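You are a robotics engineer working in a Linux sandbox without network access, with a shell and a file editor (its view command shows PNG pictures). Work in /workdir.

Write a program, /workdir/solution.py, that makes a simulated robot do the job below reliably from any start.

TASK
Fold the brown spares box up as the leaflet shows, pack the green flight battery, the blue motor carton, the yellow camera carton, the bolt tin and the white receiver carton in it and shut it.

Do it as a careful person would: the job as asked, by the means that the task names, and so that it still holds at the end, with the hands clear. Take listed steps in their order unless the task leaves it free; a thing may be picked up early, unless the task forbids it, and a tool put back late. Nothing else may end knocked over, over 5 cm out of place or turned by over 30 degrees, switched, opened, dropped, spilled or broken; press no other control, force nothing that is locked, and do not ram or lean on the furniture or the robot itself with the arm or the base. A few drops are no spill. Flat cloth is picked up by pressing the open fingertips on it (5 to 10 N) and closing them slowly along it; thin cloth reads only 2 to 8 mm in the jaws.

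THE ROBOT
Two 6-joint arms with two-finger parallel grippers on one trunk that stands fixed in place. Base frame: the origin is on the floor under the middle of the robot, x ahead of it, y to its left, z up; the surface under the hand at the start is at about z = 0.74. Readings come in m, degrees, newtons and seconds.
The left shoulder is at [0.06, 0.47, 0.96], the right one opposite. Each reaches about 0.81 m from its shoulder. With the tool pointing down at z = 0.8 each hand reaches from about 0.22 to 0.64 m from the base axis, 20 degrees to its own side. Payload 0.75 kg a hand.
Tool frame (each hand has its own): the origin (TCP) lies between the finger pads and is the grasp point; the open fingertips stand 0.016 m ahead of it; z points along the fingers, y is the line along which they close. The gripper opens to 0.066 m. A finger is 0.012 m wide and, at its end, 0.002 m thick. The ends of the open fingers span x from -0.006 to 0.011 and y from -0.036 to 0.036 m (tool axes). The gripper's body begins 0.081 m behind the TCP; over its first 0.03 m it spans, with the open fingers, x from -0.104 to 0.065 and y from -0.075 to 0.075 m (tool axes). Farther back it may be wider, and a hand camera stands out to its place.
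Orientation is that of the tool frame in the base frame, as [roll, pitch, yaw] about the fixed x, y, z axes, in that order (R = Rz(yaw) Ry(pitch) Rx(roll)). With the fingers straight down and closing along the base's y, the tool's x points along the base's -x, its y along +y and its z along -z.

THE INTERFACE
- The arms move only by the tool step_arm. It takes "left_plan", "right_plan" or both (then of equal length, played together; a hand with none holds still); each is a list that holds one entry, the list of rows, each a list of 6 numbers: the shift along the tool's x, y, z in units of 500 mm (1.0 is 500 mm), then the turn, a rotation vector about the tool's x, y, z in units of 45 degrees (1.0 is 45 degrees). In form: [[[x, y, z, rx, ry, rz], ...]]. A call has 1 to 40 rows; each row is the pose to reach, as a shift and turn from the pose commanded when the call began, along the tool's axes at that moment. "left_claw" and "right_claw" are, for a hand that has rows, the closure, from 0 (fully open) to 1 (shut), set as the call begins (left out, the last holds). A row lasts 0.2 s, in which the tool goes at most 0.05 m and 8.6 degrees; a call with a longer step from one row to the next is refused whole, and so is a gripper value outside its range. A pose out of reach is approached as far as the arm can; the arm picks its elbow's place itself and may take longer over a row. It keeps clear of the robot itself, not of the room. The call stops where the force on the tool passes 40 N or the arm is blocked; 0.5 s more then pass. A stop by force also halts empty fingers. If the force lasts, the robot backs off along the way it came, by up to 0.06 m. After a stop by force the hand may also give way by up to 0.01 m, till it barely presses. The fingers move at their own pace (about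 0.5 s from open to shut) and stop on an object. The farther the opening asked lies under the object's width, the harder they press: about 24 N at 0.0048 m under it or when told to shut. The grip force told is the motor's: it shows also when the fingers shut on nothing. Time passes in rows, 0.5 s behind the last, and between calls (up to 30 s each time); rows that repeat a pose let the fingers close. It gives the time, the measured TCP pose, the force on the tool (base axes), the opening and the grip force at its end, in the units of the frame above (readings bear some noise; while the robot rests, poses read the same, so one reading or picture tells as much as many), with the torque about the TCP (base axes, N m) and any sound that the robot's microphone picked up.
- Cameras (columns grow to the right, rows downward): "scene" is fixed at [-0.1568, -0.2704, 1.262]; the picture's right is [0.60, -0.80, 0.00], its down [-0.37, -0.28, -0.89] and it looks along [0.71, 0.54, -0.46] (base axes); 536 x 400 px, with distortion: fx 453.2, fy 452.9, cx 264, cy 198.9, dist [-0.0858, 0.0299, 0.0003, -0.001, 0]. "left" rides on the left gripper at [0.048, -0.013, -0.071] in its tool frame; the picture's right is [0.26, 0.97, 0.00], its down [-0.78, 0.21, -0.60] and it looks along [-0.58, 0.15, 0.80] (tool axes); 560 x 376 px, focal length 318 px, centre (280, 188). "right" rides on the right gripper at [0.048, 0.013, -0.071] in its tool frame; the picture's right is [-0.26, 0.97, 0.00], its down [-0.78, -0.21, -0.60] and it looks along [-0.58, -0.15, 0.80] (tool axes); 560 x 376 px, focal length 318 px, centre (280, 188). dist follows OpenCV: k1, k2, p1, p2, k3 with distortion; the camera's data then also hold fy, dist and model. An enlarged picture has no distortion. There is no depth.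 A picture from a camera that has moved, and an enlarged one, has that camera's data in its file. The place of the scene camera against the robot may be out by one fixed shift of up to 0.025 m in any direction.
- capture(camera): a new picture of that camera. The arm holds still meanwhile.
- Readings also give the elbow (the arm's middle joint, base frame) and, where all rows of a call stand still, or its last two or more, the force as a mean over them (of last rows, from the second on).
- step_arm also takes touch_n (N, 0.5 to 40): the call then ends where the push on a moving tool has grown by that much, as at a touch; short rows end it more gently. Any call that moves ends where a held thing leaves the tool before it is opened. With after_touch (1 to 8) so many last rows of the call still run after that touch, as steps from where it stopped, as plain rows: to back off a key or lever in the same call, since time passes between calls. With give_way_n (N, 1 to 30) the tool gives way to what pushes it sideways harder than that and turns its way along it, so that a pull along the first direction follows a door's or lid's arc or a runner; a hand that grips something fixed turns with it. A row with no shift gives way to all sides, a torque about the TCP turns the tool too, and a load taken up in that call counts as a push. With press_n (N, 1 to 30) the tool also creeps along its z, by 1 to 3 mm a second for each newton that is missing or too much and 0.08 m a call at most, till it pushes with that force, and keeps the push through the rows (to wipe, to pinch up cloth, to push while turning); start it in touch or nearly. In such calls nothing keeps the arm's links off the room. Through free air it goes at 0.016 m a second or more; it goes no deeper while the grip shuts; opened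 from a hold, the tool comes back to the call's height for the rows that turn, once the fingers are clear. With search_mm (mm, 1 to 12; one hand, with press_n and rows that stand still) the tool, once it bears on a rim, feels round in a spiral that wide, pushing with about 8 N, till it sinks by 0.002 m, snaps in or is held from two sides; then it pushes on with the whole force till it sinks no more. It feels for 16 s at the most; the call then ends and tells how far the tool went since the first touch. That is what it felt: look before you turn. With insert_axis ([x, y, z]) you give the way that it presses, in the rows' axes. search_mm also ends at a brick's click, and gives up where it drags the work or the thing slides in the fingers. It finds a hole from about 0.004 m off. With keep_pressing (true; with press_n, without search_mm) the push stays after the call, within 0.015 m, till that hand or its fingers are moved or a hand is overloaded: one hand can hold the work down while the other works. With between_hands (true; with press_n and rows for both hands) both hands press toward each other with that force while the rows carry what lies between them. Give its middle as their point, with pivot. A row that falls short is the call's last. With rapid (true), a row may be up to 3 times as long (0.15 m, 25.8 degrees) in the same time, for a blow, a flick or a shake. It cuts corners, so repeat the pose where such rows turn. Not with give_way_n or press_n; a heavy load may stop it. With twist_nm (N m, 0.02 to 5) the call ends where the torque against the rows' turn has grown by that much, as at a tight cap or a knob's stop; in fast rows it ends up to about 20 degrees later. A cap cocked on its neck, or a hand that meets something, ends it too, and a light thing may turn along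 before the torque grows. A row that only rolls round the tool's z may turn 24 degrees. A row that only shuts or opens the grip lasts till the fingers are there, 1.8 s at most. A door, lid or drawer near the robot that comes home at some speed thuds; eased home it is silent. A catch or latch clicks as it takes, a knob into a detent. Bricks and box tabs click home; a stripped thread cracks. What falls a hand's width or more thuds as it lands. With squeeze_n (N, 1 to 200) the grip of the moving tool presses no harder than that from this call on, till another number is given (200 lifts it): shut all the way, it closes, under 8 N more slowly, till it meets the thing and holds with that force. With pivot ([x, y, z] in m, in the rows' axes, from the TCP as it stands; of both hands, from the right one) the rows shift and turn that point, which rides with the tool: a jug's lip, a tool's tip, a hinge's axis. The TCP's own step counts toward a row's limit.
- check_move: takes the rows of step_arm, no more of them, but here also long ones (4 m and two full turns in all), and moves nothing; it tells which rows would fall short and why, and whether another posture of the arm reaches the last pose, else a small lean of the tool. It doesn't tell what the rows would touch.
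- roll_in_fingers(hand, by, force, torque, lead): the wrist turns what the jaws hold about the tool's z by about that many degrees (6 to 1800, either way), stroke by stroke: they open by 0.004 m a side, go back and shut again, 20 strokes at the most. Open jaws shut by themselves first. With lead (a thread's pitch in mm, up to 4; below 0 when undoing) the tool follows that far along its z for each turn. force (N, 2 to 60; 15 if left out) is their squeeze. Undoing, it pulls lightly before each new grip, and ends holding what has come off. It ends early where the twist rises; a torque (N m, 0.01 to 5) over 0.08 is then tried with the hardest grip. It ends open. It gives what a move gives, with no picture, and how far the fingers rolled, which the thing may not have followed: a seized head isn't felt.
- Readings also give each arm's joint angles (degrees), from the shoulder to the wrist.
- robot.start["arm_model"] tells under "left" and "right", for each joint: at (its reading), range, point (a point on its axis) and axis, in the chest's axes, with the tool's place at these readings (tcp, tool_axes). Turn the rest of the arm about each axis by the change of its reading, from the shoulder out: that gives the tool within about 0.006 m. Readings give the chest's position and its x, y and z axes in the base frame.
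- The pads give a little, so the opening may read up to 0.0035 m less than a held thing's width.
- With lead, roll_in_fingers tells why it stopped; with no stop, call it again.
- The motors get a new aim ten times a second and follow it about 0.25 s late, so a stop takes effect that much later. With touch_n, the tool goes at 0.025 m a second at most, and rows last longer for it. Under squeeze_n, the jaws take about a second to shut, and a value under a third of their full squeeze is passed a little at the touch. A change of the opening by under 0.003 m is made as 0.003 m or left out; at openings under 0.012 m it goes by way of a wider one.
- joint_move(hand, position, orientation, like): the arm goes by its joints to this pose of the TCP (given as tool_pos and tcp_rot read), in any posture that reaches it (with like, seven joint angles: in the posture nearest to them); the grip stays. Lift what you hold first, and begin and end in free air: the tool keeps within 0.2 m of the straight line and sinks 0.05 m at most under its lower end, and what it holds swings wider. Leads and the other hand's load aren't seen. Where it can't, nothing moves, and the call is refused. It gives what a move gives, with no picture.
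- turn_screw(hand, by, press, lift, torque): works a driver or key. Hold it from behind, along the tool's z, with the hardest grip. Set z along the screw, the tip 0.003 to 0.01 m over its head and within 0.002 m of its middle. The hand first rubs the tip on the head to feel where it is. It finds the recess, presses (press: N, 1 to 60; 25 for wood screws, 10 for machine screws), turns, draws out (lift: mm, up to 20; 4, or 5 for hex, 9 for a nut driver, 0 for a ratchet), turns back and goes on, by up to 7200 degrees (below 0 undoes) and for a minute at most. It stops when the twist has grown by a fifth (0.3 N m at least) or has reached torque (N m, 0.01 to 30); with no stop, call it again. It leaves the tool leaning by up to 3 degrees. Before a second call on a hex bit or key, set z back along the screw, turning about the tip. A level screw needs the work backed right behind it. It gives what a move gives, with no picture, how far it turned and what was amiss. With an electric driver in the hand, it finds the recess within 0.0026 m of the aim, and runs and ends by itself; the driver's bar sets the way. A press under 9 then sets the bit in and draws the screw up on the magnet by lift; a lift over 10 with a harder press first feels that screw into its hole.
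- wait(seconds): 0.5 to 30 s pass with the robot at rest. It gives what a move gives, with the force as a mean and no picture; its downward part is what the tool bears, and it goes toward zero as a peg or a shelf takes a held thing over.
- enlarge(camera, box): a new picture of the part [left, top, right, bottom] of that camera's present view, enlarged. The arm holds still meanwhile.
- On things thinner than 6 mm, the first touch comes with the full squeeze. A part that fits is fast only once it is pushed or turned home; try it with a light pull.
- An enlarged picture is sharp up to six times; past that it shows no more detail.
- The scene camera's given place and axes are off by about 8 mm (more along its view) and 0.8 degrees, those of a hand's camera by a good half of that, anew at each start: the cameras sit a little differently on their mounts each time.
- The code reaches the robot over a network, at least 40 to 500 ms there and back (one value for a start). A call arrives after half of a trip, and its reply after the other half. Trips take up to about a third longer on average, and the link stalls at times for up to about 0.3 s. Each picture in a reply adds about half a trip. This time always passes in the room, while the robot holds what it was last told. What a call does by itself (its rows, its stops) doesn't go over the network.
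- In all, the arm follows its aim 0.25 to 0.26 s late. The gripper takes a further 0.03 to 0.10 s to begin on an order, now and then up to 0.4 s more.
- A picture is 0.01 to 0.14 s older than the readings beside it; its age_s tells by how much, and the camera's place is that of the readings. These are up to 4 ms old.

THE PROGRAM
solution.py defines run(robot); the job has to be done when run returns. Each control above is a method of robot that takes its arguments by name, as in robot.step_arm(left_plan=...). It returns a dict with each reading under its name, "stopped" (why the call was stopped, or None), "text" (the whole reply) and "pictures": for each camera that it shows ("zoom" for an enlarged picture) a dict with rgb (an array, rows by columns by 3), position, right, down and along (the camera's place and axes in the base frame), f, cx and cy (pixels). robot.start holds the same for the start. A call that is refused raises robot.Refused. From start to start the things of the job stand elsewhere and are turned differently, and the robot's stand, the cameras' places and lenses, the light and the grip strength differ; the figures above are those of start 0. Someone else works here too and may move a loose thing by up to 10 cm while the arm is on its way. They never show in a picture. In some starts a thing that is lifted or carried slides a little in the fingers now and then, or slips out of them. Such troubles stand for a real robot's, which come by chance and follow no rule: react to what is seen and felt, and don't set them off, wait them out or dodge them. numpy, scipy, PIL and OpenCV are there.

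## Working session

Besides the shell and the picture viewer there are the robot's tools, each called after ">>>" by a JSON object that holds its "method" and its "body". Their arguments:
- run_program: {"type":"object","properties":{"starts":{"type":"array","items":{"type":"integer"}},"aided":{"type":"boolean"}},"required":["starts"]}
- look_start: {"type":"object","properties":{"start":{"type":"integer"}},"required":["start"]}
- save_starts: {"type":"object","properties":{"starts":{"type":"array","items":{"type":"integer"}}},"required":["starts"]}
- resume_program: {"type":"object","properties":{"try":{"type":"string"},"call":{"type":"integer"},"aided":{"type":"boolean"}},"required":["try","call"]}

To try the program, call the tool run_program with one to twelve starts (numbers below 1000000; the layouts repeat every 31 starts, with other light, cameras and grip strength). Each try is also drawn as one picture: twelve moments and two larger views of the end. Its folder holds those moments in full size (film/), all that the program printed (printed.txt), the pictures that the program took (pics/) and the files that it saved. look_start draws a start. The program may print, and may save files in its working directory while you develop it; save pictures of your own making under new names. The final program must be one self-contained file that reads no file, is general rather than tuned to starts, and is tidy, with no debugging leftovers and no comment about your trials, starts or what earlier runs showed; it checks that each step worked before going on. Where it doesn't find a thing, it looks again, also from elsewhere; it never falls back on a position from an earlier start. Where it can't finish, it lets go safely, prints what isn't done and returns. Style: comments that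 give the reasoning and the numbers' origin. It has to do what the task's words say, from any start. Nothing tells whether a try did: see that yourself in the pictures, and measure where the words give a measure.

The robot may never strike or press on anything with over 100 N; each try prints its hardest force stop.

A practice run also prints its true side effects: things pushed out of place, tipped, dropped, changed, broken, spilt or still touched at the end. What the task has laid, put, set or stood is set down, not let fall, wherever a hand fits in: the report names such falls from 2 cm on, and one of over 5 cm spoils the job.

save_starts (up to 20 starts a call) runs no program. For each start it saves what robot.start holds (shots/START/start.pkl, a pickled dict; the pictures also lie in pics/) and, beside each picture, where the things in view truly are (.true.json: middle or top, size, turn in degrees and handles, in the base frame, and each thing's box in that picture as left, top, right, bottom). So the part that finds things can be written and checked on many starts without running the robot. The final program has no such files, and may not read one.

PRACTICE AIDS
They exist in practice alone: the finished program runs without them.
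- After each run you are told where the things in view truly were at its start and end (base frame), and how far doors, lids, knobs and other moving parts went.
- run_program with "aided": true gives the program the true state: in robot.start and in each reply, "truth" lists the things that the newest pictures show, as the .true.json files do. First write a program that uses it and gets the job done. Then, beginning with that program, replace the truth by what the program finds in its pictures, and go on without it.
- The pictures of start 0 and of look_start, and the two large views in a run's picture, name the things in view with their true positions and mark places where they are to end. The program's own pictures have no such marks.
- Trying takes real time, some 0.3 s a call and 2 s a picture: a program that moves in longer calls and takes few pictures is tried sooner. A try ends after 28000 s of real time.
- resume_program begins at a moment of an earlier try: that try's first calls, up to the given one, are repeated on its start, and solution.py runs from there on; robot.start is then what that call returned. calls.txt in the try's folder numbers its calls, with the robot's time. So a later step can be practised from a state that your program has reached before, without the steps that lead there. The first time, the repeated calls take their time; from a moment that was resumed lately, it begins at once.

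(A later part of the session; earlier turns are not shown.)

```bash
cd /workdir && cat src/kin.py src/lens.py src/arm.py
```

```text
from functools import lru_cache

import cv2
import numpy as np
from scipy.optimize import least_squares
from scipy.spatial.transform import Rotation as Rot

MM = 1e-3
X, Y, Z = np.eye(3)


# ---------------------------------------------------------------- geometry

def unit(v):
    v = np.asarray(v, float)
    return v / np.linalg.norm(v)


def rot(axis, deg):
    return cv2.Rodrigues(unit(axis) * np.radians(deg))[0]


def rotvec(R):
    return Rot.from_matrix(R).as_rotvec()


def pose(R=None, p=(0, 0, 0)):
    T = np.eye(4)
    if R is not None:
        T[:3, :3] = R
    T[:3, 3] = p
    return T


def inv(T):
    return pose(T[:3, :3].T, -T[:3, :3].T @ T[:3, 3])


def apply(T, points):
    return np.asarray(points, float) @ T[:3, :3].T + T[:3, 3]


def nudge(x):
    """The pose of a shift x[:3] (m) and a rotation vector x[3:] (radians)."""
    return pose(cv2.Rodrigues(np.array(x[3:6], float))[0], x[:3])


def hinge(point, axis, deg):
    R = rot(axis, deg)
    return pose(R, point - R @ np.asarray(point, float))


def shifted(T, d):
    return pose(T[:3, :3], T[:3, 3] + d)


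def gap(A, B):
    """Distance (m) and angle (degrees) between two poses."""
    c = (np.trace(A[:3, :3].T @ B[:3, :3]) - 1) / 2
    return np.linalg.norm(A[:3, 3] - B[:3, 3]), np.degrees(np.arccos(np.clip(c, -1, 1)))


def blend(A, B, t, about=(0, 0, 0)):
    """The pose at t between A and B; the point 'about' (tool axes) goes straight."""
    R = A[:3, :3] @ cv2.Rodrigues(t * rotvec(A[:3, :3].T @ B[:3, :3]))[0]
    return pose(R, (1 - t) * apply(A, about) + t * apply(B, about) - R @ about)


def spin(i, a):
    """Rotation by a (radians) about the coordinate axis i."""
    j, k = (i + 1) % 3, (i + 2) % 3
    R = np.eye(3)
    R[j, j] = R[k, k] = np.cos(a)
    R[k, j] = np.sin(a)
    R[j, k] = -R[k, j]
    return R


def on_table(x, y, heading, height):
    return pose(spin(2, heading), (x, y, height))


def heading_of(T):
    return np.arctan2(T[1, 0], T[0, 0])


class Chain:
    """Kinematics of one arm. The link lengths are those of robot.start["arm_model"];
    its third joint is fixed and left out. The right arm mirrors the left."""

    UPPER, FORE, HAND = np.array([0.06, 0, 0.3]), 0.3, 0.2
    FLANGE = np.array([[0, 0, 1.0], [0, 1, 0], [-1, 0, 0]])

    def __init__(self, side, start):
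        model = start["arm_model"][side]
        self.sign = -1.0 if side == "left" else 1.0
        self.shoulder = np.add(model["point"][1], start["chest position"])
        self.limits = np.radians(np.delete(model["range"], 2, 0))

    def links(self, q):
        """Tool pose, joint axes and a point on each axis."""
        s = self.sign
        waist = spin(2, s * q[0])
        elbow = self.shoulder + waist @ spin(1, q[1]) @ self.UPPER
        fore = waist @ spin(1, q[1] + q[2] - np.pi / 2)
        wrist = elbow + fore[:, 0] * self.FORE
        rolled = fore @ spin(0, s * q[3])
        hand = rolled @ spin(1, q[4]) @ spin(0, s * q[5])
        axes = [s * Z, waist[:, 1], waist[:, 1], s * fore[:, 0], rolled[:, 1], s * hand[:, 0]]
        points = [self.shoulder, self.shoulder, elbow, wrist, wrist, wrist]
        return pose(hand @ self.FLANGE, wrist + hand[:, 0] * self.HAND), np.array(axes), np.array(points)

    def forward(self, q):
        return self.links(q)[0]

    def inverse(self, T, near=None):
        """Joint angles for T with the elbow up, or None. Of the two wrist postures it takes
        the one nearest to 'near', else the one with the wrist bent down."""
        s = self.sign
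        w = T[:3, 3] - T[:3, 2] * self.HAND - self.shoulder
        heading, r, d = np.arctan2(w[1], w[0]), np.hypot(w[0], w[1]), np.linalg.norm(w)
        upper = np.linalg.norm(self.UPPER)
        c = (upper ** 2 + d ** 2 - self.FORE ** 2) / (2 * upper * d)
        if abs(c) > 1:
            return None
        lean = np.arctan2(r, w[2]) - np.arccos(c) - np.arctan2(self.UPPER[0], self.UPPER[2])
        elbow = spin(1, lean) @ self.UPPER
        pitch = np.arctan2(elbow[2] - w[2], r - elbow[0])
        M = (spin(2, heading) @ spin(1, pitch)).T @ T[:3, :3] @ self.FLANGE.T
        both = [np.array([s * heading, lean, pitch - lean + np.pi / 2,
                          s * np.arctan2(k * M[1, 0], -k * M[2, 0]),
                          k * np.arccos(np.clip(M[0, 0], -1, 1)),
                          s * np.arctan2(k * M[0, 1], k * M[0, 2])]) for k in (1, -1)]
        return both[0] if near is None else min(both, key=lambda q: np.abs(q - near).sum())
from kin import *
# ---------------------------------------------------------------- cameras

def pixels(shot, points):
    """Columns and rows of points given in the camera's axes."""
    z = np.maximum(points[..., 2], 1e-3)
    x, y = points[..., 0] / z, points[..., 1] / z
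    if "dist" in shot:
        k1, k2, p1, p2, k3 = shot["dist"]
        r2 = np.minimum(x * x + y * y, 1.5)
        s = 1 + k1 * r2 + k2 * r2 ** 2 + k3 * r2 ** 3
        x, y = x * s + 2 * p1 * x * y + p2 * (r2 + 2 * x * x), y * s + p1 * (r2 + 2 * y * y) + 2 * p2 * x * y
    return np.stack([shot["f"] * x + shot["cx"], shot.get("fy", shot["f"]) * y + shot["cy"]], -1) - 0.5


def sample(image, uv):
    uv = uv.astype(np.float32)
    return cv2.remap(image, uv[..., 0], uv[..., 1], cv2.INTER_LINEAR, borderMode=cv2.BORDER_REPLICATE)


def in_view(shot, uv, rim=3):
    h, w = shot["rgb"].shape[:2]
    return (uv[..., 0] > rim) & (uv[..., 0] < w - 1 - rim) & (uv[..., 1] > rim) & (uv[..., 1] < h - 1 - rim)


def painted(shot, solids):
    """The pixels that convex solids cover, each given by points on it."""
    mask, view = np.zeros(shot["rgb"].shape[:2], np.uint8), inv(shot["pose"])
    for points in solids:
        points = apply(view, points)
        points = points[points[:, 2] > 0.02]
        if len(points) > 2:
            cv2.fillConvexPoly(mask, cv2.convexHull(np.int32(pixels(shot, points) * 16)), 1, shift=4)
    return mask
from kin import *
from lens import *
# ---------------------------------------------------------------- the arms

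class Trouble(Exception):
    """A step did not work."""


class Stopped(Trouble):
    """The robot ended a move by itself."""


class Slipped(Stopped):
    """What the fingers held has left them."""


# The fingers as the scene camera shows them (tool axes, m): each ends in an edge 10 mm wide and
# 1.3 mm thick, 16 mm ahead of the TCP. From there back the inner face falls away by 0.095, the
# outer face by 0.43, and the two narrow sides by 0.2 (+x) and 0.35 (-x).
TIP = np.array([3.6, 0, 16]) * MM
OPEN = 66 * MM


def finger(k, width=OPEN):
    """The middle of the inner edge of the fingertip on the side k (+1 or -1) of the tool's y."""
    return TIP + [0, k * width / 2, 0]


@lru_cache
def hand_points(width):
    """Points on the hand's skin (tool axes), about 7 mm apart on the fingers, which come first."""
    points = []
    for k in (-1, 1):
        for d in range(0, 85, 7):
            inner, outer = width / MM / 2 + 0.095 * d, width / MM / 2 + min(1.3 + 0.43 * d, 30)
            xs = np.linspace(max(-1.4 - 0.35 * d, -28), 8.6 + 0.2 * d, 2 + d // 14)
            points += [(x, k * y, 16 - d) for x in xs for y in (inner, outer)]
    # the jaws' rail, the camera, its bracket on the other side, and the wrist
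    for xs, half, z in (((-22, 22), 77, -74), ((48, 65), 35, -62), ((-104, -80, -55), 25, -94), ((-35, 35), 35, -170)):
        points += [(x, y, z - dz) for x in xs for y in np.linspace(-half, half, 7) for dz in (0, 30)]
    return np.array(points) * MM


def claw_for(width):
    return float(np.clip(1 - width / OPEN, 0, 1))


def tool(point, at, along, across):
    """Tool pose with its own 'point' at 'at', the fingers along 'along', y near 'across'."""
    z = unit(along)
    y = unit(across - z * np.dot(across, z))
    R = np.c_[np.cross(y, z), y, z]
    return pose(R, at - R @ point)


class Arm:
    """One arm, driven by where its fingers truly are.

    A joint comes to rest short of its command by its friction and its sag, both measured from
    commands and readings in free air, so every row is sent that much farther. The zero errors
    of the joints and the camera's seat are found anew at each start (see calibrate)."""

    FRICTION = np.radians([0.16, 1.09, 0.43, 0.08, 0.16, 0.11])
    SAG = np.radians([0, 2.75, 1.8, 2.07, 2.45, 0])  # per metre of level lever
    STIFFNESS = np.array([170, 195, 300, 75, 135, 10.0])  # N m per radian
    press, press_at = 0.0, TIP  # newtons with which this point of the tool bears down
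    drag = np.zeros(3)  # how hard it pulls along the table meanwhile, as a share of that
    lost = False  # after a stop the commanded pose is known to some millimetres only

    def __init__(self, side, start):
        self.side = side
        self.chain = Chain(side, start)
        self.zero = np.zeros(6)   # true joint angles less the readings
        self.seat = np.eye(4)     # true tool frame in the frame that the joints give
        self.read(start)
        self.told_mount = inv(self.reading) @ camera_pose(start["pictures"][side])
        self.mount = self.told_mount
        self.command = self.reading
        self.aim = self.q         # joint angles last aimed at
        self.slack = np.zeros(6)  # where each joint stands in its friction band, -1 to 1
        self.drift = np.zeros(3)  # what the command has to lie beside the model's

    def read(self, reply):
        R = Rot.from_euler("xyz", reply[self.side + "_tcp_rot"], degrees=True).as_matrix()
        self.reading = pose(R, reply[self.side + "_tool_pos"])
        coarse = np.radians(np.delete(reply[self.side + "_joint angles"], 2))
        fine = self.chain.inverse(self.reading, coarse)
        self.q = fine if fine is not None and np.abs(fine - coarse).max() < 0.03 else coarse
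        self.width = reply[self.side + "_gripper_width"]
        self.force = np.array(reply[self.side + "_ft_force"])

    def true(self, q):
        return self.chain.forward(q + self.zero) @ self.seat

    @property
    def now(self):
        return self.true(self.q)

    @property
    def goal(self):
        return self.true(self.aim)

    def solve(self, T, near=None):
        q = self.chain.inverse(T @ inv(self.seat), near)
        return None if q is None else q - self.zero

    def margin(self, q):
        """How many degrees q keeps from the joints' ends, a straight elbow (11.3) and the
        wrist's singular posture; below 0 it should not be used."""
        if q is None:
            return -180.0
        low, high = self.chain.limits.T
        return np.degrees(min((q - low).min() - 0.07, (high - q).min() - 0.07, q[2] - 0.40, q[4] - 0.14))

    def sag(self, q):
        T, axes, points = self.chain.links(q)
        loads = np.array([points[3]] * 3 + [T[:3, 3]] * 3)
        return self.SAG * (np.cross(loads - points, Z) * axes).sum(1)

    def lean(self, q):
        """How far each joint is to be sent beyond q for the hand to bear down."""
        T, axes, points = self.chain.links(q)
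        force = self.press * (self.drag - Z)
        return np.cross(axes, apply(T, self.press_at) - points) @ force / self.STIFFNESS

    def lead(self, q, slack):
        """How far each joint is to be sent ahead for its friction. The shoulder's grows with the
        arm's weight on it; where the hand bears down, the table carries much of that."""
        wrist = self.chain.links(q)[2][3] - self.chain.shoulder
        lead = self.FRICTION * slack
        lead[1] *= (0.33 + 1.8 * np.hypot(*wrist[:2])) * (1 - min(self.press / 17, 1) * (0.7 if slack[1] < 0 else 0.2))
        return lead

    def rows(self, path, loaded):
        """Commands for a path of joint angles. Under load the reading lags on purpose, so the
        path goes on from the last aim; in free air it goes on from the reading."""
        last, slack, out = self.aim if loaded else self.q, self.slack, []
        for q in path:
            slack = np.clip(slack + (q - last) / np.radians(0.1), -1, 1)
            T = self.chain.forward(q + self.sag(q) + self.lean(q) + self.lead(q, slack))
            out.append((shifted(T, self.drift), q, slack))
            last = q
        return out


class Rig:
    """The robot with both its arms."""

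    ROW, TURN = 0.048, 8.3  # the most that a row may go, m and degrees

    def __init__(self, robot):
        self.robot = robot
        self.left, self.right = self.arms = [Arm(s, robot.start) for s in ("left", "right")]
        self.text = ""

    def other(self, arm):
        return self.left if arm is self.right else self.right

    def call(self, name, **args):
        reply = getattr(self.robot, name)(**args)
        if "left_tool_pos" in reply:
            for arm in self.arms:
                arm.read(reply)
            self.text += reply["text"]
        return reply

    def jump(self, arm, q):
        """Go by the joints, in free air. It also makes the commanded pose known exactly."""
        T = arm.chain.forward(q + arm.sag(q))
        self.call("joint_move", hand=arm.side, position=T[:3, 3].tolist(),
                  orientation=Rot.from_matrix(T[:3, :3]).as_euler("xyz", degrees=True).tolist(),
                  like=np.insert(np.degrees(q), 2, 0).tolist())
        arm.command, arm.aim, arm.drift, arm.lost = T, q, np.zeros(3), False
        arm.slack = np.clip((q - arm.q) / arm.FRICTION, -1, 1)

    def play(self, paths, width=None, loaded=False, rest=1, **options):
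        """Send {arm: joint angles for each row}."""
        n = max(len(p) for p in paths.values()) + rest
        plans = {a: a.rows(list(p) + [p[-1]] * (n - len(p)), loaded) for a, p in paths.items()}
        steps = {a: [] for a in plans}
        for i in range(n):  # split the rows that the friction's lead has made too long
            before = {a: plans[a][i - 1][0] if i else a.command for a in plans}
            parts = max(int(max(np.divide(gap(before[a], plans[a][i][0]), (self.ROW, self.TURN)))) + 1
                        for a in plans)
            for a in plans:
                T, q, slack = plans[a][i]
                steps[a] += [(blend(before[a], T, (k + 1) / parts), q, slack) for k in range(parts)]
        for a, w in (width or {}).items():
            options[a.side + "_claw"] = claw_for(w)
        for first in range(0, len(next(iter(steps.values()))), 40):
            args = dict(options)
            for a in steps:
                moves = [inv(a.command) @ s[0] for s in steps[a][first:first + 40]]
                args[a.side + "_plan"] = [[np.r_[D[:3, 3] / 0.5, np.degrees(rotvec(D[:3, :3])) / 45].tolist()
                                           for D in moves]]
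            stopped = self.call("step_arm", **args)["stopped"]
            if stopped:  # both hands' commands are now their measured poses
                for a in self.arms:
                    a.command, a.aim = a.chain.forward(a.q + a.sag(a.q)), a.q
                    a.slack, a.press, a.lost = np.zeros(6), 0.0, True
                raise (Slipped if "left the tool" in stopped else Stopped)(stopped)
            for a in steps:
                a.command, a.aim, a.slack = steps[a][first:first + 40][-1]

    def trace(self, arm, poses, step=0.01, about=TIP):
        """Joint angles along straight lines through the poses, 'step' m (or 300 degrees
        for each metre of it) a row."""
        T, q, path = arm.goal, arm.aim, []
        for goal in poses:
            d = np.linalg.norm(apply(goal, about) - apply(T, about))
            n = int(max(d / step, gap(T, goal)[1] / min(7.0, 500 * step))) + 1
            for k in range(n):
                q = arm.solve(blend(T, goal, (k + 1) / n, about), q)
                if q is None:
                    raise Trouble(f"the {arm.side} hand does not reach {goal[:3, 3].round(3)}")
                path.append(q)
            T = goal
        return path

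    def move(self, arm, *poses, step=0.01, about=TIP, width=None, **options):
        return self.play({arm: self.trace(arm, poses, step, about)},
                         None if width is None else {arm: width}, **options)

    def swing(self, arm, *stations, width=None):
        """A free move through these joint angles, straight in the joints, 33 mm a row at the most."""
        fine = np.vstack([np.linspace(a, b, 9)[:-1] for a, b in zip((arm.aim,) + stations, stations)] + [stations[-1]])
        poses = [arm.true(q) for q in fine]
        rows = np.cumsum([0] + [max(np.divide(gap(a, b), (0.033, 7.2))) + 1e-6 for a, b in zip(poses, poses[1:])])
        marks = np.linspace(0, rows[-1], int(rows[-1]) + 2)[1:]
        self.play({arm: np.array([np.interp(marks, rows, joint) for joint in fine.T]).T}, None if width is None else {arm: width})
        if gap(arm.now, arm.goal)[0] > 0.025:
            arm.aim, arm.lost = arm.q, True
            raise Trouble(f"the {arm.side} hand did not get where it was sent")

    def settle(self, arm, within=1 * MM, about=TIP, tries=4):
        """In free air, bring the reading to the aim; returns what is left."""
        for i in range(tries + 1):
            off = apply(arm.goal, about) - apply(arm.now, about)
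            if np.linalg.norm(off) < within or i == tries:
                return off
            arm.drift = np.clip(arm.drift + 0.6 * off, -0.02, 0.02)
            self.play({arm: [arm.aim]})

    def grip(self, arm, width, rows=3, **options):
        return self.play({arm: [arm.aim] * rows}, {arm: width}, loaded=True, rest=0, **options)

    def look(self, arm=None):
        """A picture of a hand's camera, with the joint angles at which it was taken, or of the
        scene camera. "open" is 0 where the hand's own fingers may be."""
        name = arm.side if arm else "scene"
        shot = dict(self.call("capture", camera=name)["pictures"][name])
        shot["pose"], shot["open"] = camera_pose(shot), np.ones(shot["rgb"].shape[:2], np.uint8)
        if arm:
            q = arm.chain.inverse(shot["pose"] @ inv(arm.told_mount), arm.q)
            shot["q"] = arm.q if q is None else q
            shot["pose"] = arm.true(shot["q"]) @ arm.mount
            points = hand_points(OPEN)
            fingers = [apply(arm.true(shot["q"]), points[(k * points[:, 1] > 0) & (points[:, 2] > -0.06)]) for k in (-1, 1)]
            shot["open"] -= cv2.dilate(painted(shot, fingers), np.ones((13, 13)))
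        return shot


def camera_pose(shot):
    U, _, V = np.linalg.svd(np.c_[shot["right"], shot["down"], shot["along"]])
    return pose(U @ V, shot["position"])
```

```bash
cd /workdir && cat src/see.py src/box.py src/track.py
```

```text
from arm import *
# ---------------------------------------------------------------- pictures

def layers(shot):
    """Brightness and brownness. Card is far redder than blue under any lamp; the table, the
    walls and the robot are grey. The 60 keeps the grain of dark places down."""
    if "light" not in shot:
        rgb = shot["rgb"].astype(np.float32)
        shot["light"] = rgb.sum(2)
        shot["brown"] = (rgb[..., 0] - rgb[..., 2]) / (shot["light"] + 60)
    return shot["light"], shot["brown"]


def normals(shot, view, points, along, outward):
    """Pixels of edge points and the edges' normals in the picture, pointing outward."""
    uv = pixels(shot, apply(view, points))
    t = pixels(shot, apply(view, points + along * MM)) - uv
    n = np.c_[t[:, 1], -t[:, 0]] / (np.linalg.norm(t, axis=1)[:, None] + 1e-9)
    out = pixels(shot, apply(view, points + outward * MM)) - uv
    return uv, n * np.sign((n * out).sum(1))[:, None]


def steepest_fall(image, uv, n, reach):
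    """Where, within 'reach' pixels along each normal, the image falls most over 3 pixels."""
    k = np.arange(-reach - 2, reach + 2.1, 0.5)
    lines = uv[:, None] + k[None, :, None] * n[:, None]
    side = np.c_[n[:, 1], -n[:, 0]][:, None]
    values = sum(sample(image, lines + side * d) for d in (-1.5, 0, 1.5)) / 3
    fall = cv2.GaussianBlur(values[:, :-6] - values[:, 6:], (5, 1), 0)
    i, r = fall[:, 1:-1].argmax(1) + 1, np.arange(len(uv))
    a, b, c = fall[r, i - 1], fall[r, i], fall[r, i + 1]
    offset = k[i + 3] + np.clip(0.25 * (a - c) / np.minimum(a - 2 * b + c, -1e-6), -0.5, 0.5)
    return uv + offset[:, None] * n, b


class Edges:
    """Points of a model's edges and where a picture shows them."""

    def __init__(self, shot, points, n, hits, keep):
        self.shot, self.points, self.n, self.hits = shot, points[keep], n[keep], hits[keep]

    def misfit(self, view):
        return ((pixels(self.shot, apply(view, self.points)) - self.hits) * self.n).sum(1)


def finger_edges(shot, view, reach):
    """The outline of the two open fingertips, dark against what lies behind."""
    points, along, outward = [], [], []
    for k in (-1, 1):
        for a, b, out in (((9.0, 35.2, 14), (13.0, 43.8, -6), (1, 0, 0)),
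                          ((7.1, 33, 16), (0.1, 33, 16), (0, -1, 0)),
                          ((-2.1, 33.2, 14), (-10.2, 35.4, -9), (0, -1, 0))):
            a, b, out = np.multiply([a, b, out], [1, k, 1])
            points += list(np.linspace(a, b, 8) * MM)
            along += [unit(b - a)] * 8
            outward += [out] * 8
    points = np.array(points)
    uv, n = normals(shot, view, points, np.array(along), np.array(outward, float))
    hits, rise = steepest_fall(-layers(shot)[0], uv, n, reach)
    return Edges(shot, points, n, hits, rise > 50)


# Half the outline of the flat blank (mm), from a rectified picture of it. Origin: the middle of
# the floor panel, on the table; y runs toward the lid.
HALF = np.array([(36, -200), (38, -203), (69, -203), (71, -200), (90.8, -200), (94.3, -144), (100.3, -144),
                 (100.3, -148), (136.5, -148), (146, -128), (146, -89.2), (148, -89.2), (148, 89.2),
                 (146, 89.2), (146, 128), (136.5, 148), (100.3, 148), (93, 149.6), (101, 151.3), (109.5, 157),
                 (118, 167.5), (127, 182), (135, 197.5), (135, 293), (93, 309.6), (92.7, 316.7), (87, 317),
                 (76, 359.6)]) * MM
OUTLINE = np.vstack([HALF, HALF[::-1] * [-1, 1]])
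CARD = 3 * MM


def rim_points(polygon, step=6 * MM):
    """Points along the sides of a polygon (counter-clockwise), with the sides' directions."""
    points, along = [], []
    for a, b in zip(polygon, np.roll(polygon, -1, 0)):
        length = np.linalg.norm(b - a)
        if length > 8 * MM:
            n = int(length / step)
            points += list(a + (np.arange(n)[:, None] + 0.5) / n * (b - a))
            along += [(b - a) / length] * n
    return np.pad(points, ((0, 0), (0, 1))), np.pad(along, ((0, 0), (0, 1)))


def card_edges(shot, view, points, along, outward, reach):
    """Where card gives way to something grey that is not a dark finger in front of it."""
    light, brown = layers(shot)
    uv, n = normals(shot, view, points, along, outward)
    hits, fall = steepest_fall(brown, uv, n, reach)
    inner, outer = sample(light, hits[:, None] + np.array([-3, 3])[:, None] * n[:, None]).T
    keep = (fall > 0.05) & in_view(shot, hits) & (outer > 0.45 * inner) & (apply(view, points)[:, 2] > 0.03)
    return Edges(shot, points, n, hits, keep)


def blank_edges(shot, view, reach):
    points, along = rim_points(OUTLINE)
    outward = np.cross(along, Z)
    # Where the cut face is in view, the outline is its lower edge.
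    points[:, 2] = np.where(((inv(view)[:3, 3] - points) * outward).sum(1) > 0, 0, CARD)
    return card_edges(shot, view, points, along, outward, reach)


def fit_view(find, shot, view, reaches, doubt=(0.05, 0.1)):
    """Refine the pose of a model in the camera's axes, in ever narrower searches. 'doubt' is
    how far (m, radians) it may go for the cost of one pixel."""
    for reach in reaches:
        edges = find(shot, view, reach)
        x = least_squares(lambda x: np.r_[edges.misfit(nudge(x) @ view), x / np.repeat(doubt, 3)],
                          np.zeros(6), loss="cauchy", f_scale=max(0.4, reach / 8), x_scale=0.01, max_nfev=25).x
        view = nudge(x) @ view
    return view, find(shot, view, reaches[-1])


def calibrate(shots, blank):
    """Find each arm's zero errors and camera seat, and the blank's place, from pictures
    {arm: [shot]} that show the flat blank beyond the open fingers. Returns the blank's pose
    and the median misfit in pixels."""
    seen = {}
    for arm, series in shots.items():
        bright = dict(series[0], rgb=np.percentile([s["rgb"] for s in series], 75, axis=0))
        bright.pop("light", None)
        starts = [pose(p=(x, y, 0)) @ inv(arm.mount) for x in (-0.006, 0.006) for y in (-0.006, 0.006)]
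        fits = [fit_view(finger_edges, bright, v, (20, 10, 5, 2), (0.01, 0.003)) for v in starts]
        tips = max(fits, key=lambda f: (np.abs(f[1].misfit(f[0])) < 0.7).sum())[1]
        views = []
        for shot in series:
            view, edges = fit_view(blank_edges, shot, inv(shot["pose"]) @ shot["blank"], (20, 10, 5, 3))
            if (np.abs(edges.misfit(view)) < 0.7).sum() > 50:
                views.append((edges, view))
        seen[arm] = tips, views
    # The spreads are those of the robot's data sheet: wrist zeros 2 degrees, camera seat 4 mm and
    # 0.4 degrees. A picture's own pose may be off by 0.7 mm and 0.12 degrees (play in the gears).
    spread = np.r_[np.radians([0.6, 0.6, 0.6, 2, 2, 2]), [4 * MM] * 3, np.radians([0.45] * 3), [1 * MM] * 3]
    play = np.r_[[0.7 * MM] * 3, np.radians([0.12] * 3)]
    base = np.r_[blank[:2, 3], np.arctan2(blank[1, 0], blank[0, 0]), blank[2, 3]]

    def whitened(edges, view):
        """The edges' own best view and the matrix that weighs a step from it."""
        fit = least_squares(lambda x: edges.misfit(nudge(x) @ view), np.zeros(6), loss="cauchy", f_scale=0.4, x_scale=0.01)
        info = fit.jac.T @ fit.jac / 0.6 ** 2 + np.eye(6)
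        return nudge(fit.x) @ view, np.linalg.cholesky(np.linalg.inv(np.linalg.inv(info) + np.diag(play ** 2))).T

    measured = {arm: [(e.shot["q"], *whitened(e, view)) for e, view in views]
                for arm, (_, views) in seen.items()}

    def unpack(x):
        for i, arm in enumerate(seen):
            v = x[4 + 15 * i:19 + 15 * i] * spread
            arm.zero, arm.seat = v[:6], pose(p=v[12:])
            arm.mount = pose(p=v[6:9]) @ arm.told_mount @ nudge(np.r_[0, 0, 0, v[9:12]])
        return on_table(*(base + x[:4] * [0.03, 0.03, 0.1, 0.002]))

    def misfit(x):
        B, out = unpack(x), [x]
        for arm, (tips, _) in seen.items():
            out.append(tips.misfit(inv(arm.mount)) / 1.0)
            for q, view, weight in measured[arm]:
                D = inv(arm.true(q) @ arm.mount) @ B @ inv(view)
                out.append(weight @ np.r_[D[:3, 3], rotvec(D[:3, :3])])
        return np.concatenate(out)

    fit = least_squares(misfit, np.zeros(4 + 15 * len(seen)), loss="soft_l1", f_scale=2)
    return unpack(fit.x), {arm: len(m) for arm, m in measured.items()}, np.sqrt(np.mean(fit.fun ** 2))
from see import *
# ---------------------------------------------------------------- the box

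def mirrored(half):
    return list(half) + [(-x, y) for x, y in half[::-1]]


def panel_table():
    """name: (parent, a point of the crease, the way the flat panel leaves it, outline), in mm on
    the flat blank, from a rectified picture of it. The origin is the middle of the floor, on the
    table; y runs toward the lid."""
    table = {
        "floor": (None, (0, 0), (0, 1), mirrored([(96.5, -91.5), (96.5, 91.5)])),
        "front wall": ("floor", (0, -91.5), (0, -1), mirrored([(98.3, -142.6), (98.3, -91.5)])),
        "wall top": ("front wall", (0, -142.6), (0, -1), mirrored([(94.3, -148.9), (94.3, -142.6)])),
        "inner wall": ("wall top", (0, -148.9), (0, -1),
                       mirrored([(36, -200), (38, -203), (69, -203), (71, -200), (90.8, -200), (94, -148.9)])),
        "back wall": ("floor", (0, 91.5), (0, 1), mirrored([(96.5, 91.5), (96.5, 142.5)])),
        "lid": ("back wall", (0, 142.5), (0, 1), mirrored([(92.7, 142.5), (92.7, 315.5)])),
        "lid flap": ("lid", (0, 315.5), (0, 1), mirrored([(87, 315.5), (76, 359.6)])),
    }
    ear = [(100.3, 88), (146, 88), (146, 128), (136.5, 148), (100.3, 148)]
    wing = [(92, 149.6), (101, 151.3), (109.5, 157), (118, 167.5), (127, 182), (135, 197.5), (135, 293), (92, 309.6)]
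    for name, s in (("right", 1), ("left", -1)):
        def placed(outline, t=1):
            return [(s * x, t * y) for x, y in outline][::s * t]
        table[name + " side"] = ("floor", (s * 96.5, 0), (s, 0), placed([(96.5, -89.2), (148, -89.2), (148, 89.2), (96.5, 89.2)]))
        table[name + " front ear"] = (name + " side", (s * 123, -88), (0, -1), placed(ear, -1))
        table[name + " back ear"] = (name + " side", (s * 123, 88), (0, 1), placed(ear))
        table[name + " lid wing"] = ("lid", (s * 92, 245), (s, 0), placed(wing))
    return table


class Panel:
    def __init__(self, parent, point, outward, outline):
        self.parent, self.outline = parent, np.array(outline) * MM
        x = np.r_[outward, 0.0]
        # The crease's frame: x leaves it along the flat panel, z is up. Card bends at its middle.
        self.crease = pose(np.c_[x, np.cross(Z, x), Z], np.r_[np.array(point) * MM, CARD / 2])
        self.length = ((np.array(outline) - point) @ outward).max()
        self.rim, self.along = rim_points(self.outline)
        skin = np.vstack([np.pad(self.outline, ((0, 0), (0, 1))), self.rim[::4]])
        self.skin = np.vstack([skin, skin + Z * CARD])

    def folded(self, angle):
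        return self.crease @ pose(spin(1, -np.radians(angle))) @ inv(self.crease)


PANELS = {name: Panel(*row) for name, row in panel_table().items()}


class Box:
    """Where the box is and how far each crease is bent."""

    def __init__(self, place, angles=None):
        self.place = place
        self.angle = dict.fromkeys(PANELS, 0.0) | (angles or {})

    def bent(self, angles):
        return Box(self.place, self.angle | angles)

    def frame(self, name):
        """Takes points of the flat blank to where they are on this panel."""
        panel = PANELS[name]
        return self.place if panel.parent is None else self.frame(panel.parent) @ panel.folded(self.angle[name])

    def crease(self, name):
        return self.frame(PANELS[name].parent) @ PANELS[name].crease

    def slabs(self):
        """For each panel, points all round it."""
        return [apply(self.frame(name), panel.skin) for name, panel in PANELS.items()]
from box import *
# ---------------------------------------------------------------- finding the box

def colours(shot):
    """Brightness as a share of the table's, brownness beyond the table's, and tint (how far green
    lies under the mean of red and blue). The table is what is grey and not dark."""
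    if "colours" not in shot:
        rgb = cv2.GaussianBlur(shot["rgb"].astype(np.float32), (3, 3), 0)
        light = rgb.sum(2)
        brown, tint = (rgb @ np.float32([[1, 1], [0, -2], [-1, 1]]) / (light[..., None] + 60)).transpose(2, 0, 1)
        grey = (np.abs(brown - 0.01) < 0.07) & (np.abs(tint) < 0.04) & (light > 200) & (shot["open"] > 0)
        level = np.percentile(brown[grey], 35) if grey.any() else 0.0
        grey &= np.abs(brown - level) < 0.02
        shot["colours"] = light / (np.median(light[grey]) if grey.any() else 350.0), brown - np.float32(level), tint
    return shot["colours"]


def evidence(shot):
    """+1 where a picture shows card or wood, -1 where it shows something grey like the table, 0 at
    the robot and at all that has a colour. Under any lamp card is 0.13 browner than the table."""
    if "evidence" not in shot:
        light, brown, tint = colours(shot)
        known = (light > np.where(brown > 0.06, 0.25, 0.5)) & (np.abs(tint + 0.01) < 0.06) & (np.abs(brown - 0.08) < 0.14)
        shot["evidence"] = np.float32(np.clip((brown - 0.06) / 0.03, -1, 1) * known * shot["open"])
    return shot["evidence"]


class Ground:
    """The table from above, in cells of 5 mm."""

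    CELL = 5 * MM
    LOW = np.array([0.1, -0.7])
    SHAPE = (160, 320)
    EDGE = 0.32  # the table's near edge lies before this x, wherever the robot stands

    def __init__(self, height):
        self.height = height
        self.points = np.dstack([np.indices(self.SHAPE).transpose(1, 2, 0) * self.CELL + self.LOW,
                                 np.full(self.SHAPE, height)])
        self.votes = np.zeros(self.SHAPE + (3,), np.float32)  # seen at all, as table, as wood

    def drape(self, shot, image):
        """An image of this camera, laid on the table; 0 where the camera does not look."""
        points = apply(inv(shot["pose"]), self.points)
        uv = pixels(shot, points)
        seen = in_view(shot, uv) & (points[..., 2] > 0.6 * np.linalg.norm(points, axis=2))
        return (sample(image, uv).T * seen.T).T

    def find(self, box, shots, near=None):
        """Slide and turn the box's outline over the pictures. Returns its best place and the
        share of the outline and of a grey rim round it that fits there."""
        seen = np.float32(np.clip(sum(self.drape(s, evidence(s)) for s in shots), -1, 1))
        headings, allowed = np.radians(range(0, 360, 3)), 1
        if near is not None:
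            headings = heading_of(near) + np.radians(range(-9, 10, 3))
            allowed = np.linalg.norm(self.points - near[:3, 3], axis=2) < 0.09
        slabs, found = Box(np.eye(4), box.angle).slabs(), []
        for heading in headings:
            inside = np.zeros((161, 161), np.uint8)
            for slab in slabs:
                cells = (slab @ spin(2, heading).T)[:, 1::-1] / self.CELL + 80
                cv2.fillConvexPoly(inside, cv2.convexHull(np.int32(cells * 16)), 1, shift=4)
            rim = np.ones((11, 11))
            stencil = (2 * np.float32(inside) - cv2.dilate(inside, rim)) * (1 - 0.7 * np.float32(cv2.erode(inside, rim)))
            fits = cv2.filter2D(seen, -1, stencil / np.abs(stencil).sum(), borderType=cv2.BORDER_CONSTANT) * allowed
            found.append((fits.max(), heading, np.unravel_index(fits.argmax(), fits.shape)))
        share, heading, cell = max(found)
        return pose(spin(2, heading), self.points[cell]), share

    def add(self, shot, box):
        """Count what a picture shows of each cell; the box hides what lies behind it."""
        light, brown, tint = colours(shot)
        grey = (np.abs(brown) < 0.035) & (np.abs(tint) < 0.035) & (np.abs(light - 0.95) < 0.42)
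        shown = shot["open"] * (1 - cv2.dilate(painted(shot, box.slabs()), np.ones((7, 7))))
        self.votes += self.drape(shot, np.float32(np.dstack([shown, shown * grey, shown * (evidence(shot) > 0.5)])))

    def clear(self, points, radius):
        for p in points:
            self.votes[np.linalg.norm(self.points[..., :2] - p[:2], axis=2) < radius] = 99, 99, 0

    def update(self, goods=()):
        """How far each cell lies from all that is on the table ('to_things'), and from all but the
        goods and the board that they stand on ('to_tall'). What was not seen counts as a thing."""
        seen, grey, wood = self.votes.transpose(2, 0, 1)
        x = self.points[..., 0]
        bare = (grey > 0.45 * seen + 0.1) | (x < self.EDGE)
        under = np.zeros(self.SHAPE, bool)
        for thing in goods:
            under |= thing.distance(self.points) < 0.025
        parts = cv2.connectedComponents(np.uint8((wood > 0.45 * seen + 0.1) | under))[1]
        self.board = np.isin(parts, parts[under]) & ~bare

        def distance(free):
            things = cv2.morphologyEx(np.uint8(~free), cv2.MORPH_OPEN, np.ones((3, 3)))
            return (cv2.distanceTransform(1 - things, cv2.DIST_L2, 5) - cv2.distanceTransform(things, cv2.DIST_L2, 5)) * self.CELL

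        self.to_things, self.to_tall = distance(bare), distance(bare | self.board)

    def at(self, cells, points):
        i = np.clip(np.rint((points[..., :2] - self.LOW) / self.CELL).astype(int), 0, np.array(self.SHAPE) - 1)
        return cells[i[..., 0], i[..., 1]]


def outline_edges(box, shot, reach):
    """For each panel, the edges that the camera sees against the table. Of a cut edge's two
    corners, that one counts whose one face is turned to the camera and the other away."""
    cover, found, expected = np.float32(painted(shot, box.slabs())), {}, 0
    for name, panel in PANELS.items():
        view = inv(shot["pose"]) @ box.frame(name)
        eye, outward = inv(view)[:3, 3], np.cross(panel.along, Z)
        upper = (eye[2] > CARD / 2) != (((eye - panel.rim) * outward).sum(1) > 0)
        points, outward = panel.rim + np.outer(upper, Z) * CARD, outward + np.outer(2 * upper - 1, Z)
        uv, n = normals(shot, view, points, panel.along, outward)
        beyond = uv[:, None] + np.array([2.5, 6])[:, None] * n[:, None]
        free = (sample(cover, beyond).sum(1) == 0) & in_view(shot, uv, 8) & (apply(view, points)[:, 2] > 0.05)
        free &= sample(shot["open"], beyond).all(1)
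        if free.any():
            found[name] = card_edges(shot, view, points[free], panel.along[free], outward[free], reach)
            expected += (sample(evidence(shot), beyond[free])[:, 1] != 0).sum()
    return found, expected


def refit(box, shot, loose):
    """Fit the box's place and the creases {name: (least, most)} to a picture. Returns the box and
    the share of its outline that the picture bears out."""
    for reach in (26, 13, 6, 3):
        if reach in (26, 6):
            for name, (least, most) in loose.items():
                trials = [box.bent({name: a}) for a in np.arange(least, most + 1, 3.0)]
                box = max(trials, key=lambda b: np.vdot(np.float32(painted(shot, b.slabs())), evidence(shot))
                          - 3 * abs(b.angle[name] - box.angle[name]))
        edges, expected = outline_edges(box, shot, reach)

        def moved(x):
            return Box(box.place @ on_table(x[0] * 0.01, x[1] * 0.01, x[2] * 0.07, 0),
                       box.angle | {name: box.angle[name] + 8 * a for name, a in zip(loose, x[3:])})

        def misfit(x):
            b = moved(x)
            return np.concatenate([x] + [e.misfit(inv(shot["pose"]) @ b.frame(name)) for name, e in edges.items()])

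        fit = least_squares(misfit, np.zeros(3 + len(loose)), loss="cauchy", f_scale=max(0.7, reach / 6), max_nfev=12)
        box = moved(fit.x)
    return box, (np.abs(fit.fun[len(fit.x):]) < 1.6).sum() / max(expected, 40)
```

```bash
cd /workdir && cat src/bench.py src/survey.py exp/dev.py exp/e40.py build.py
```

```text
from track import *
# ---------------------------------------------------------------- the work place

PARK = np.radians([5, 0, 75, 0, 95, 0])  # hand high beside the work, clear of the other arm


class Block:
    """Something box-shaped that stands on its 'place'."""

    def __init__(self, place, size):
        self.place, self.size = place, np.array(size, float)

    def distance(self, points):
        d = np.abs(apply(inv(self.place), points) - self.size * Z / 2) - self.size / 2
        return np.linalg.norm(np.maximum(d, 0), axis=-1) + np.minimum(d.max(-1), 0)


TRUNK = Block(pose(), (0.36, 1.2, 0.93))  # the robot keeps its hands out of this (from check_move)


def ease(arm, poses):
    """The least margin of the joints over the poses; more than 20 degrees is of no use."""
    q, least = None, 20.0
    for T in poses:
        q = arm.solve(T, q)
        if q is None:
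            return -180.0
        least = min(least, arm.margin(q))
    return least


def viewpoint(arm, eye, target, right):
    """The tool pose that puts the hand's camera at 'eye', looking at 'target'."""
    z = unit(target - eye)
    x = unit(right - z * np.dot(right, z))
    return pose(np.c_[x, np.cross(z, x), z], eye) @ inv(arm.mount)


class Bench:
    """What is known of the table, the box and the goods, and the free moves among them."""

    def __init__(self, rig):
        self.rig, self.ground = rig, Ground(0.74)
        self.box, self.goods = None, {}

    def blocks(self, arm, but=None):
        other = self.rig.other(arm).goal
        blocks = [TRUNK, Block(other @ pose(p=(-0.02, 0, -0.2)), (0.17, 0.15, 0.14)),
                  Block(other @ pose(p=(0, 0, -0.06)), (0.05, 0.1, 0.076))]
        for name, panel in PANELS.items():
            low, high = panel.outline.min(0), panel.outline.max(0)
            blocks.append(Block(self.box.frame(name) @ pose(p=np.r_[(low + high) / 2, 0]), np.r_[high - low, CARD]))
        return blocks + [thing for name, thing in self.goods.items() if name != but]

    def room(self, poses, width, blocks):
        """How far the hand keeps from all things at each pose. What is only known as a patch on the
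        table is taken as 7 cm high, and 30 cm at the back, where the leaflet stands."""
        points = np.array([apply(T, hand_points(width)) for T in poses])
        height = points[..., 2] - self.ground.height
        apart = np.maximum(self.ground.at(self.ground.to_tall, points), height - np.where(points[..., 0] > 0.66, 0.3, 0.07))
        over = height + 0.8 * np.maximum(hand_points(width)[:, 2] + 0.01, 0)  # the tips may touch the table
        return np.min([apart, over] + [b.distance(points) for b in blocks], axis=(0, 2))

    def travel(self, arm, goal, width=None, carried=None):
        """A free move to a pose or to joint angles. It is straight in the joints but for the
        shoulder, which lifts the hand over what is in the way."""
        rig, blocks = self.rig, self.blocks(arm, carried)
        if arm.lost:
            rig.jump(arm, arm.q)
        start, end = arm.aim, arm.solve(goal) if np.ndim(goal) == 2 else goal
        if end is None:
            raise Trouble(f"the {arm.side} hand does not reach {goal[:3, 3].round(3)}")
        t = np.linspace(0, 1, 19)
        ways = []
        for lift in np.radians(range(0, 41, 5)):
            path = start + np.outer(t, end - start) - np.outer(np.minimum(6 * np.minimum(t, 1 - t), 1) * lift, np.eye(6)[1])
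            rooms = self.room([arm.true(q) for q in path], OPEN, blocks)
            wanted = np.minimum(0.055 if carried else 0.035, np.minimum(rooms[0] + 0.05 * t, rooms[-1] + 0.05 * (1 - t)) - 0.003)
            ways.append((min((rooms - wanted).min(), 0) - lift * MM, path))
            if np.all(rooms > wanted):
                break
        rig.swing(arm, *max(ways, key=lambda way: way[0])[1][[3, 15, 18]], width=width)

    def view(self, arm, target, slant=(0, 0, 0), distance=0.24):
        """A picture of this point, from above or, as 'slant' has it, from one side."""
        options = []
        for aside in [np.zeros(3)] + [rot(Z, a) @ X * r for a in range(0, 360, 45) for r in (0.25, 0.55)]:
            for roll in range(0, 360, 30):
                T = viewpoint(arm, target + distance * unit(Z + slant + aside), target, rot(Z, roll) @ X)
                q = arm.solve(T)
                if arm.margin(q) > 3 and q[4] > 0.4:
                    options.append((np.linalg.norm((q - arm.aim) * [2, 2, 1, 1, 1, 0.7]) + 3 * np.linalg.norm(aside), T))
        blocks = self.blocks(arm)
        for _, T in sorted(options, key=lambda option: option[0]):
            if self.room([T], OPEN, blocks)[0] > 0.025:
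                self.travel(arm, T, OPEN)
                return self.rig.look(arm)
        raise Trouble(f"the {arm.side} hand finds no view of {target.round(2)}")

    def track(self, point=(0, 0, 0), loose=None, slant=(0, 0, 0)):
        """Look at this point of the box (mm, its axes) and bring its model up to date."""
        arm, loose = self.rig.left, loose or {}
        for turn in (0, 120, 240):
            aside = self.box.place[:3, :3] @ (slant + rot(Z, turn) @ X * 0.3 * (turn > 0))
            shot = self.view(arm, apply(self.box.place, np.array(point) * MM), aside, 0.36 if turn else 0.25)
            box, share = refit(self.box, shot, loose)
            if share < 0.6 and turn:  # it has gone far: search the whole table
                box, share = refit(Box(self.ground.find(self.box, [shot])[0], self.box.angle), shot, loose)
            if share > 0.6:
                self.box = box
                if not turn:
                    return shot
                return self.track(point, loose, slant)
        raise Trouble("the box is not to be seen as expected")
from bench import *
# ---------------------------------------------------------------- looking round

def survey_poses(arm, blank, count=7):
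    """Views of the blank that lie far apart in the joints, so that each zero error shows."""
    rng, found = np.random.default_rng(0), []
    rim = apply(blank, rim_points(OUTLINE)[0])
    for _ in range(1500):
        target = apply(blank, [0, rng.uniform(-0.05, 0.22), 0])
        eye = target + rng.uniform([-0.2, -0.35, 0.2], [0.1, 0.35, 0.34])
        T = viewpoint(arm, eye, target, rot(Z, rng.uniform(0, 360)) @ X)
        q = arm.solve(T)
        if (arm.margin(q) > 8 and abs(q[3]) < 1.2 and T[2, 2] < -0.55 and T[2, 3] > blank[2, 3] + 0.13
                and 0.29 < T[0, 3] < 0.52 and apply(T, [-0.11, 0, -0.1])[0] < 0.6):
            p = apply(inv(T @ arm.mount), rim)
            # The fingers hide the picture's lower corners.
            clear = (p[:, 2] > 0) & (np.abs(p[:, 0]) < 0.8 * p[:, 2]) & (np.abs(p[:, 1]) < 0.55 * p[:, 2])
            clear &= (p[:, 1] < -0.2 * p[:, 2]) | (np.abs(p[:, 0]) < 0.35 * p[:, 2])
            found.append((clear.sum(), q))
    found = [q for _, q in sorted(found, key=lambda f: -f[0])[:max(2 * count, len(found) // 2)]]
    chosen = found[:1]
    while len(chosen) < min(count, len(found)):
        chosen.append(max(found, key=lambda q: min(np.linalg.norm((q - c) * [2, 2, 1, 1.5, 1.5, 0.7]) for c in chosen)))
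    return sorted(chosen, key=lambda q: q[5])


def survey(bench):
    """Find the blank, calibrate both arms on it and map the table round it."""
    rig, flat = bench.rig, Box(np.eye(4))
    for arm in rig.arms:
        rig.jump(arm, PARK)
    blank, share = bench.ground.find(flat, [rig.look()])
    shots = {}
    for arm in rig.arms:
        shots[arm] = []
        for q in survey_poses(arm, blank):
            rig.swing(arm, q, width=OPEN)
            shot = rig.look(arm)
            shot["blank"] = bench.ground.find(flat, [shot], blank)[0]
            shots[arm].append(shot)
        rig.swing(arm, PARK)
    blank, counts, misfit = calibrate(shots, blank)
    bench.box, bench.ground = Box(blank), Ground(blank[2, 3])
    for arm in rig.arms:
        for shot in shots[arm]:
            shot["pose"] = arm.true(shot["q"]) @ arm.mount
            bench.ground.add(shot, bench.box)
    bench.ground.clear(apply(blank, np.vstack([rim_points(OUTLINE, 0.02)[0]])), 0.012)
    bench.ground.clear(apply(blank, [(x, y, 0) for x in (-0.07, 0, 0.07) for y in np.arange(-0.13, 0.28, 0.04)]), 0.07)
    bench.ground.update()
    return share, counts, misfit
from survey import *
import pickle, sys, time, traceback
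np.set_printoptions(precision=1,suppress=True,linewidth=200)
LOG=open('log.txt','w')
def say(*a): print(*a,file=LOG,flush=True)
KNOWN={}; CUR={}
class Spy:
    def __init__(s,robot,n=0): s.r=robot; s.n=n; s.start=robot.start; s.Refused=robot.Refused; s.t=0; s.note(robot.start)
    def note(s,r):
        s.last=r; s.t=r.get('time',s.t); s.truth={t['name'].replace('brown spares box','').strip():t for t in r.get('truth') or []}; KNOWN.update(s.truth)
    def __getattr__(s,name):
        def f(**k):
            s.n+=1; r=getattr(s.r,name)(**k); s.note(r)
            if r.get('stopped'): say('   STOP',s.n,r['stopped'][11:90])
            for l in r['text'].split('\n'):
                if any(w in l for w in ('sound','click','thud','heard','short','slid')): say('   TXT',s.n,l[:160])
            return r
        return f
def checkpoint(name,bench):
    spy=bench.rig.robot; bench.rig.robot=None
    import __main__
    for c in (Bench,Rig,Arm,Chain,Ground,Box,Block): c.__module__='__main__'; setattr(__main__,c.__name__,c)
    pickle.dump(dict(n=spy.n,bench=bench,known=KNOWN,cur=CUR),open(f'ck_{name}.pkl','wb')); bench.rig.robot=spy
def restore(robot,path):
    import __main__
    for c in (Bench,Rig,Arm,Chain,Ground,Box,Block): setattr(__main__,c.__name__,c)
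    d=pickle.load(open(path,'rb')); KNOWN.update(d['known']); CUR.update(d['cur']); d['bench'].rig.robot=Spy(robot,d['n']); return d['bench']
def true_place(): b=KNOWN['']; return on_table(*b['centre'][:2],np.radians(b['yaw']),0.74)
def snap(rig,name,P,w=70):
    c=rig.robot.start['pictures']['scene'] if 'scene' not in CUR else CUR['scene']; u=pixels(c,apply(inv(camera_pose(c)),P)); H,W=400,536
    x=int(np.clip(u[0]-w,0,W-2*w)); y=int(np.clip(u[1]-w*.75,0,H-1.5*w))
    z=rig.call('enlarge',camera='scene',box=[x,y,x+2*w,y+int(1.5*w)])['pictures']['zoom']
    cv2.imwrite(f's_{rig.robot.n:03d}_{name}.png',z['rgb'][:,:,::-1])
def short(n): return ''.join(w[0] for w in n.split()).upper()
def save_map(bench,name='map.png'):
    g=bench.ground; im=np.zeros(g.SHAPE+(3,),np.uint8); im[...,1]=np.clip(g.to_things*2500,0,200)*(g.to_things>0)+50*(g.to_things>0); im[...,2]=200*(g.to_tall<0); im[...,0]=255*g.board
    for s in bench.box.slabs():
        c=np.int32((s[:,1::-1]-g.LOW[::-1])/g.CELL); cv2.polylines(im,[cv2.convexHull(c)],True,(255,255,255))
    cv2.imwrite(name,im[::-1,::-1])
from dev import *
def run(robot):
    rig=Rig(Spy(robot)); bench=Bench(rig); data=[]; L,R=rig.arms
    play=Rig.play
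    def logged(self,paths,width=None,loaded=False,rest=1,**o):
        q0={a:a.q for a in paths}; play(self,paths,width,loaded,rest,**o)
        for a in paths:
            if not a.press: data.append((a.side,a.chain.inverse(a.command,a.q),a.q,a.aim,a.slack,q0[a],rest))
    Rig.play=logged
    r=survey(bench); T=true_place(); CUR['corr']=bench.box.place@inv(T); say(r,rig.robot.t,(bench.box.place-T)[:3,3]*1000,[np.degrees(a.zero) for a in rig.arms]); checkpoint('cal',bench)
    save_map(bench)
    for a in rig.arms:
        s=1 if a is L else -1; rng=np.random.default_rng(1)
        for x,y in ((.36,.4),(.5,.35),(.42,.1),(.36,-.05),(.55,.15)):
            out=unit(np.array([x,y*s,0])-a.chain.shoulder*[1,1,0]); r=np.linalg.norm((np.array([x,y*s,0])-a.chain.shoulder)[:2]); lean=np.clip((r-.53)*300,0,40)
            T=tool(TIP,np.array([x,y*s,.84]),rot(np.cross(out,Z),lean)@-Z,np.cross(Z,out)*rng.choice([-1,1])+out*rng.uniform(-1,1))
            if a.margin(a.solve(T))<0: continue
            rig.swing(a,a.solve(shifted(T,Z*.05))); rig.move(a,T,step=.02); rig.move(a,shifted(T,-Z*.006),step=.004); rig.move(a,shifted(T,Z*.02),step=.01)
        rig.swing(a,PARK)
    pickle.dump(data,open('fr.pkl','wb')); Rig.play=play
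    bench.track((0,0,0)); box=bench.box; say('track',(box.place-CUR['corr']@true_place())[:3,3]*1000)
    goal=on_table(.42,box.place[1,3]+.02,np.pi if box.place[0,0]<0 else 0,box.place[2,3])
    def held(B,a,z): return B@tool(TIP,np.array([0,.0,z]),-Z,rot(Z,a)@X)
    e,a=max((ease(L,[held(B,a,z) for B in (box.place,goal) for z in (0,.05)])-abs(np.sin(np.radians(a))),a) for a in range(0,360,45)); say(e,a)
    bench.travel(L,held(box.place,a,.05),OPEN); rig.move(L,held(box.place,a,.01),held(box.place,a,.002),step=.01,rest=0)
    L.press,L.press_at=10,TIP; rig.play({L:[L.aim]},loaded=True); say('z',(L.now-L.goal)[:3,3]*1000)
    L.drag=unit(goal[:3,3]-box.place[:3,3])*.4; rig.move(L,held(goal,a,.002),step=.008,loaded=True); say('dragged',(L.now-L.goal)[:3,3]*1000)
    L.press=0; L.drag=np.zeros(3); rig.move(L,held(goal,a,.01),held(goal,a,.06),step=.015,loaded=True)
    bench.box=Box(goal); bench.track((0,0,0)); D=inv(goal)@bench.box.place; say('from',box.place[:2,3]*1000,np.degrees(heading_of(box.place)).round(),'off',D[:2,3]*1000,np.degrees(heading_of(D)).round(1),'err',(bench.box.place-CUR['corr']@true_place())[:3,3]*1000,rig.robot.t)
import sys,re
# usage: build.py part1.py part2.py ... -> solution.py
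out=[]
for f in sys.argv[1:]:
    t=open(f).read()
    t=re.sub(r'(?m)^from \w+ import \*.*\n','',t)
    out.append(t)
open('/workdir/solution.py','w').write('\n\n'.join(out))
```

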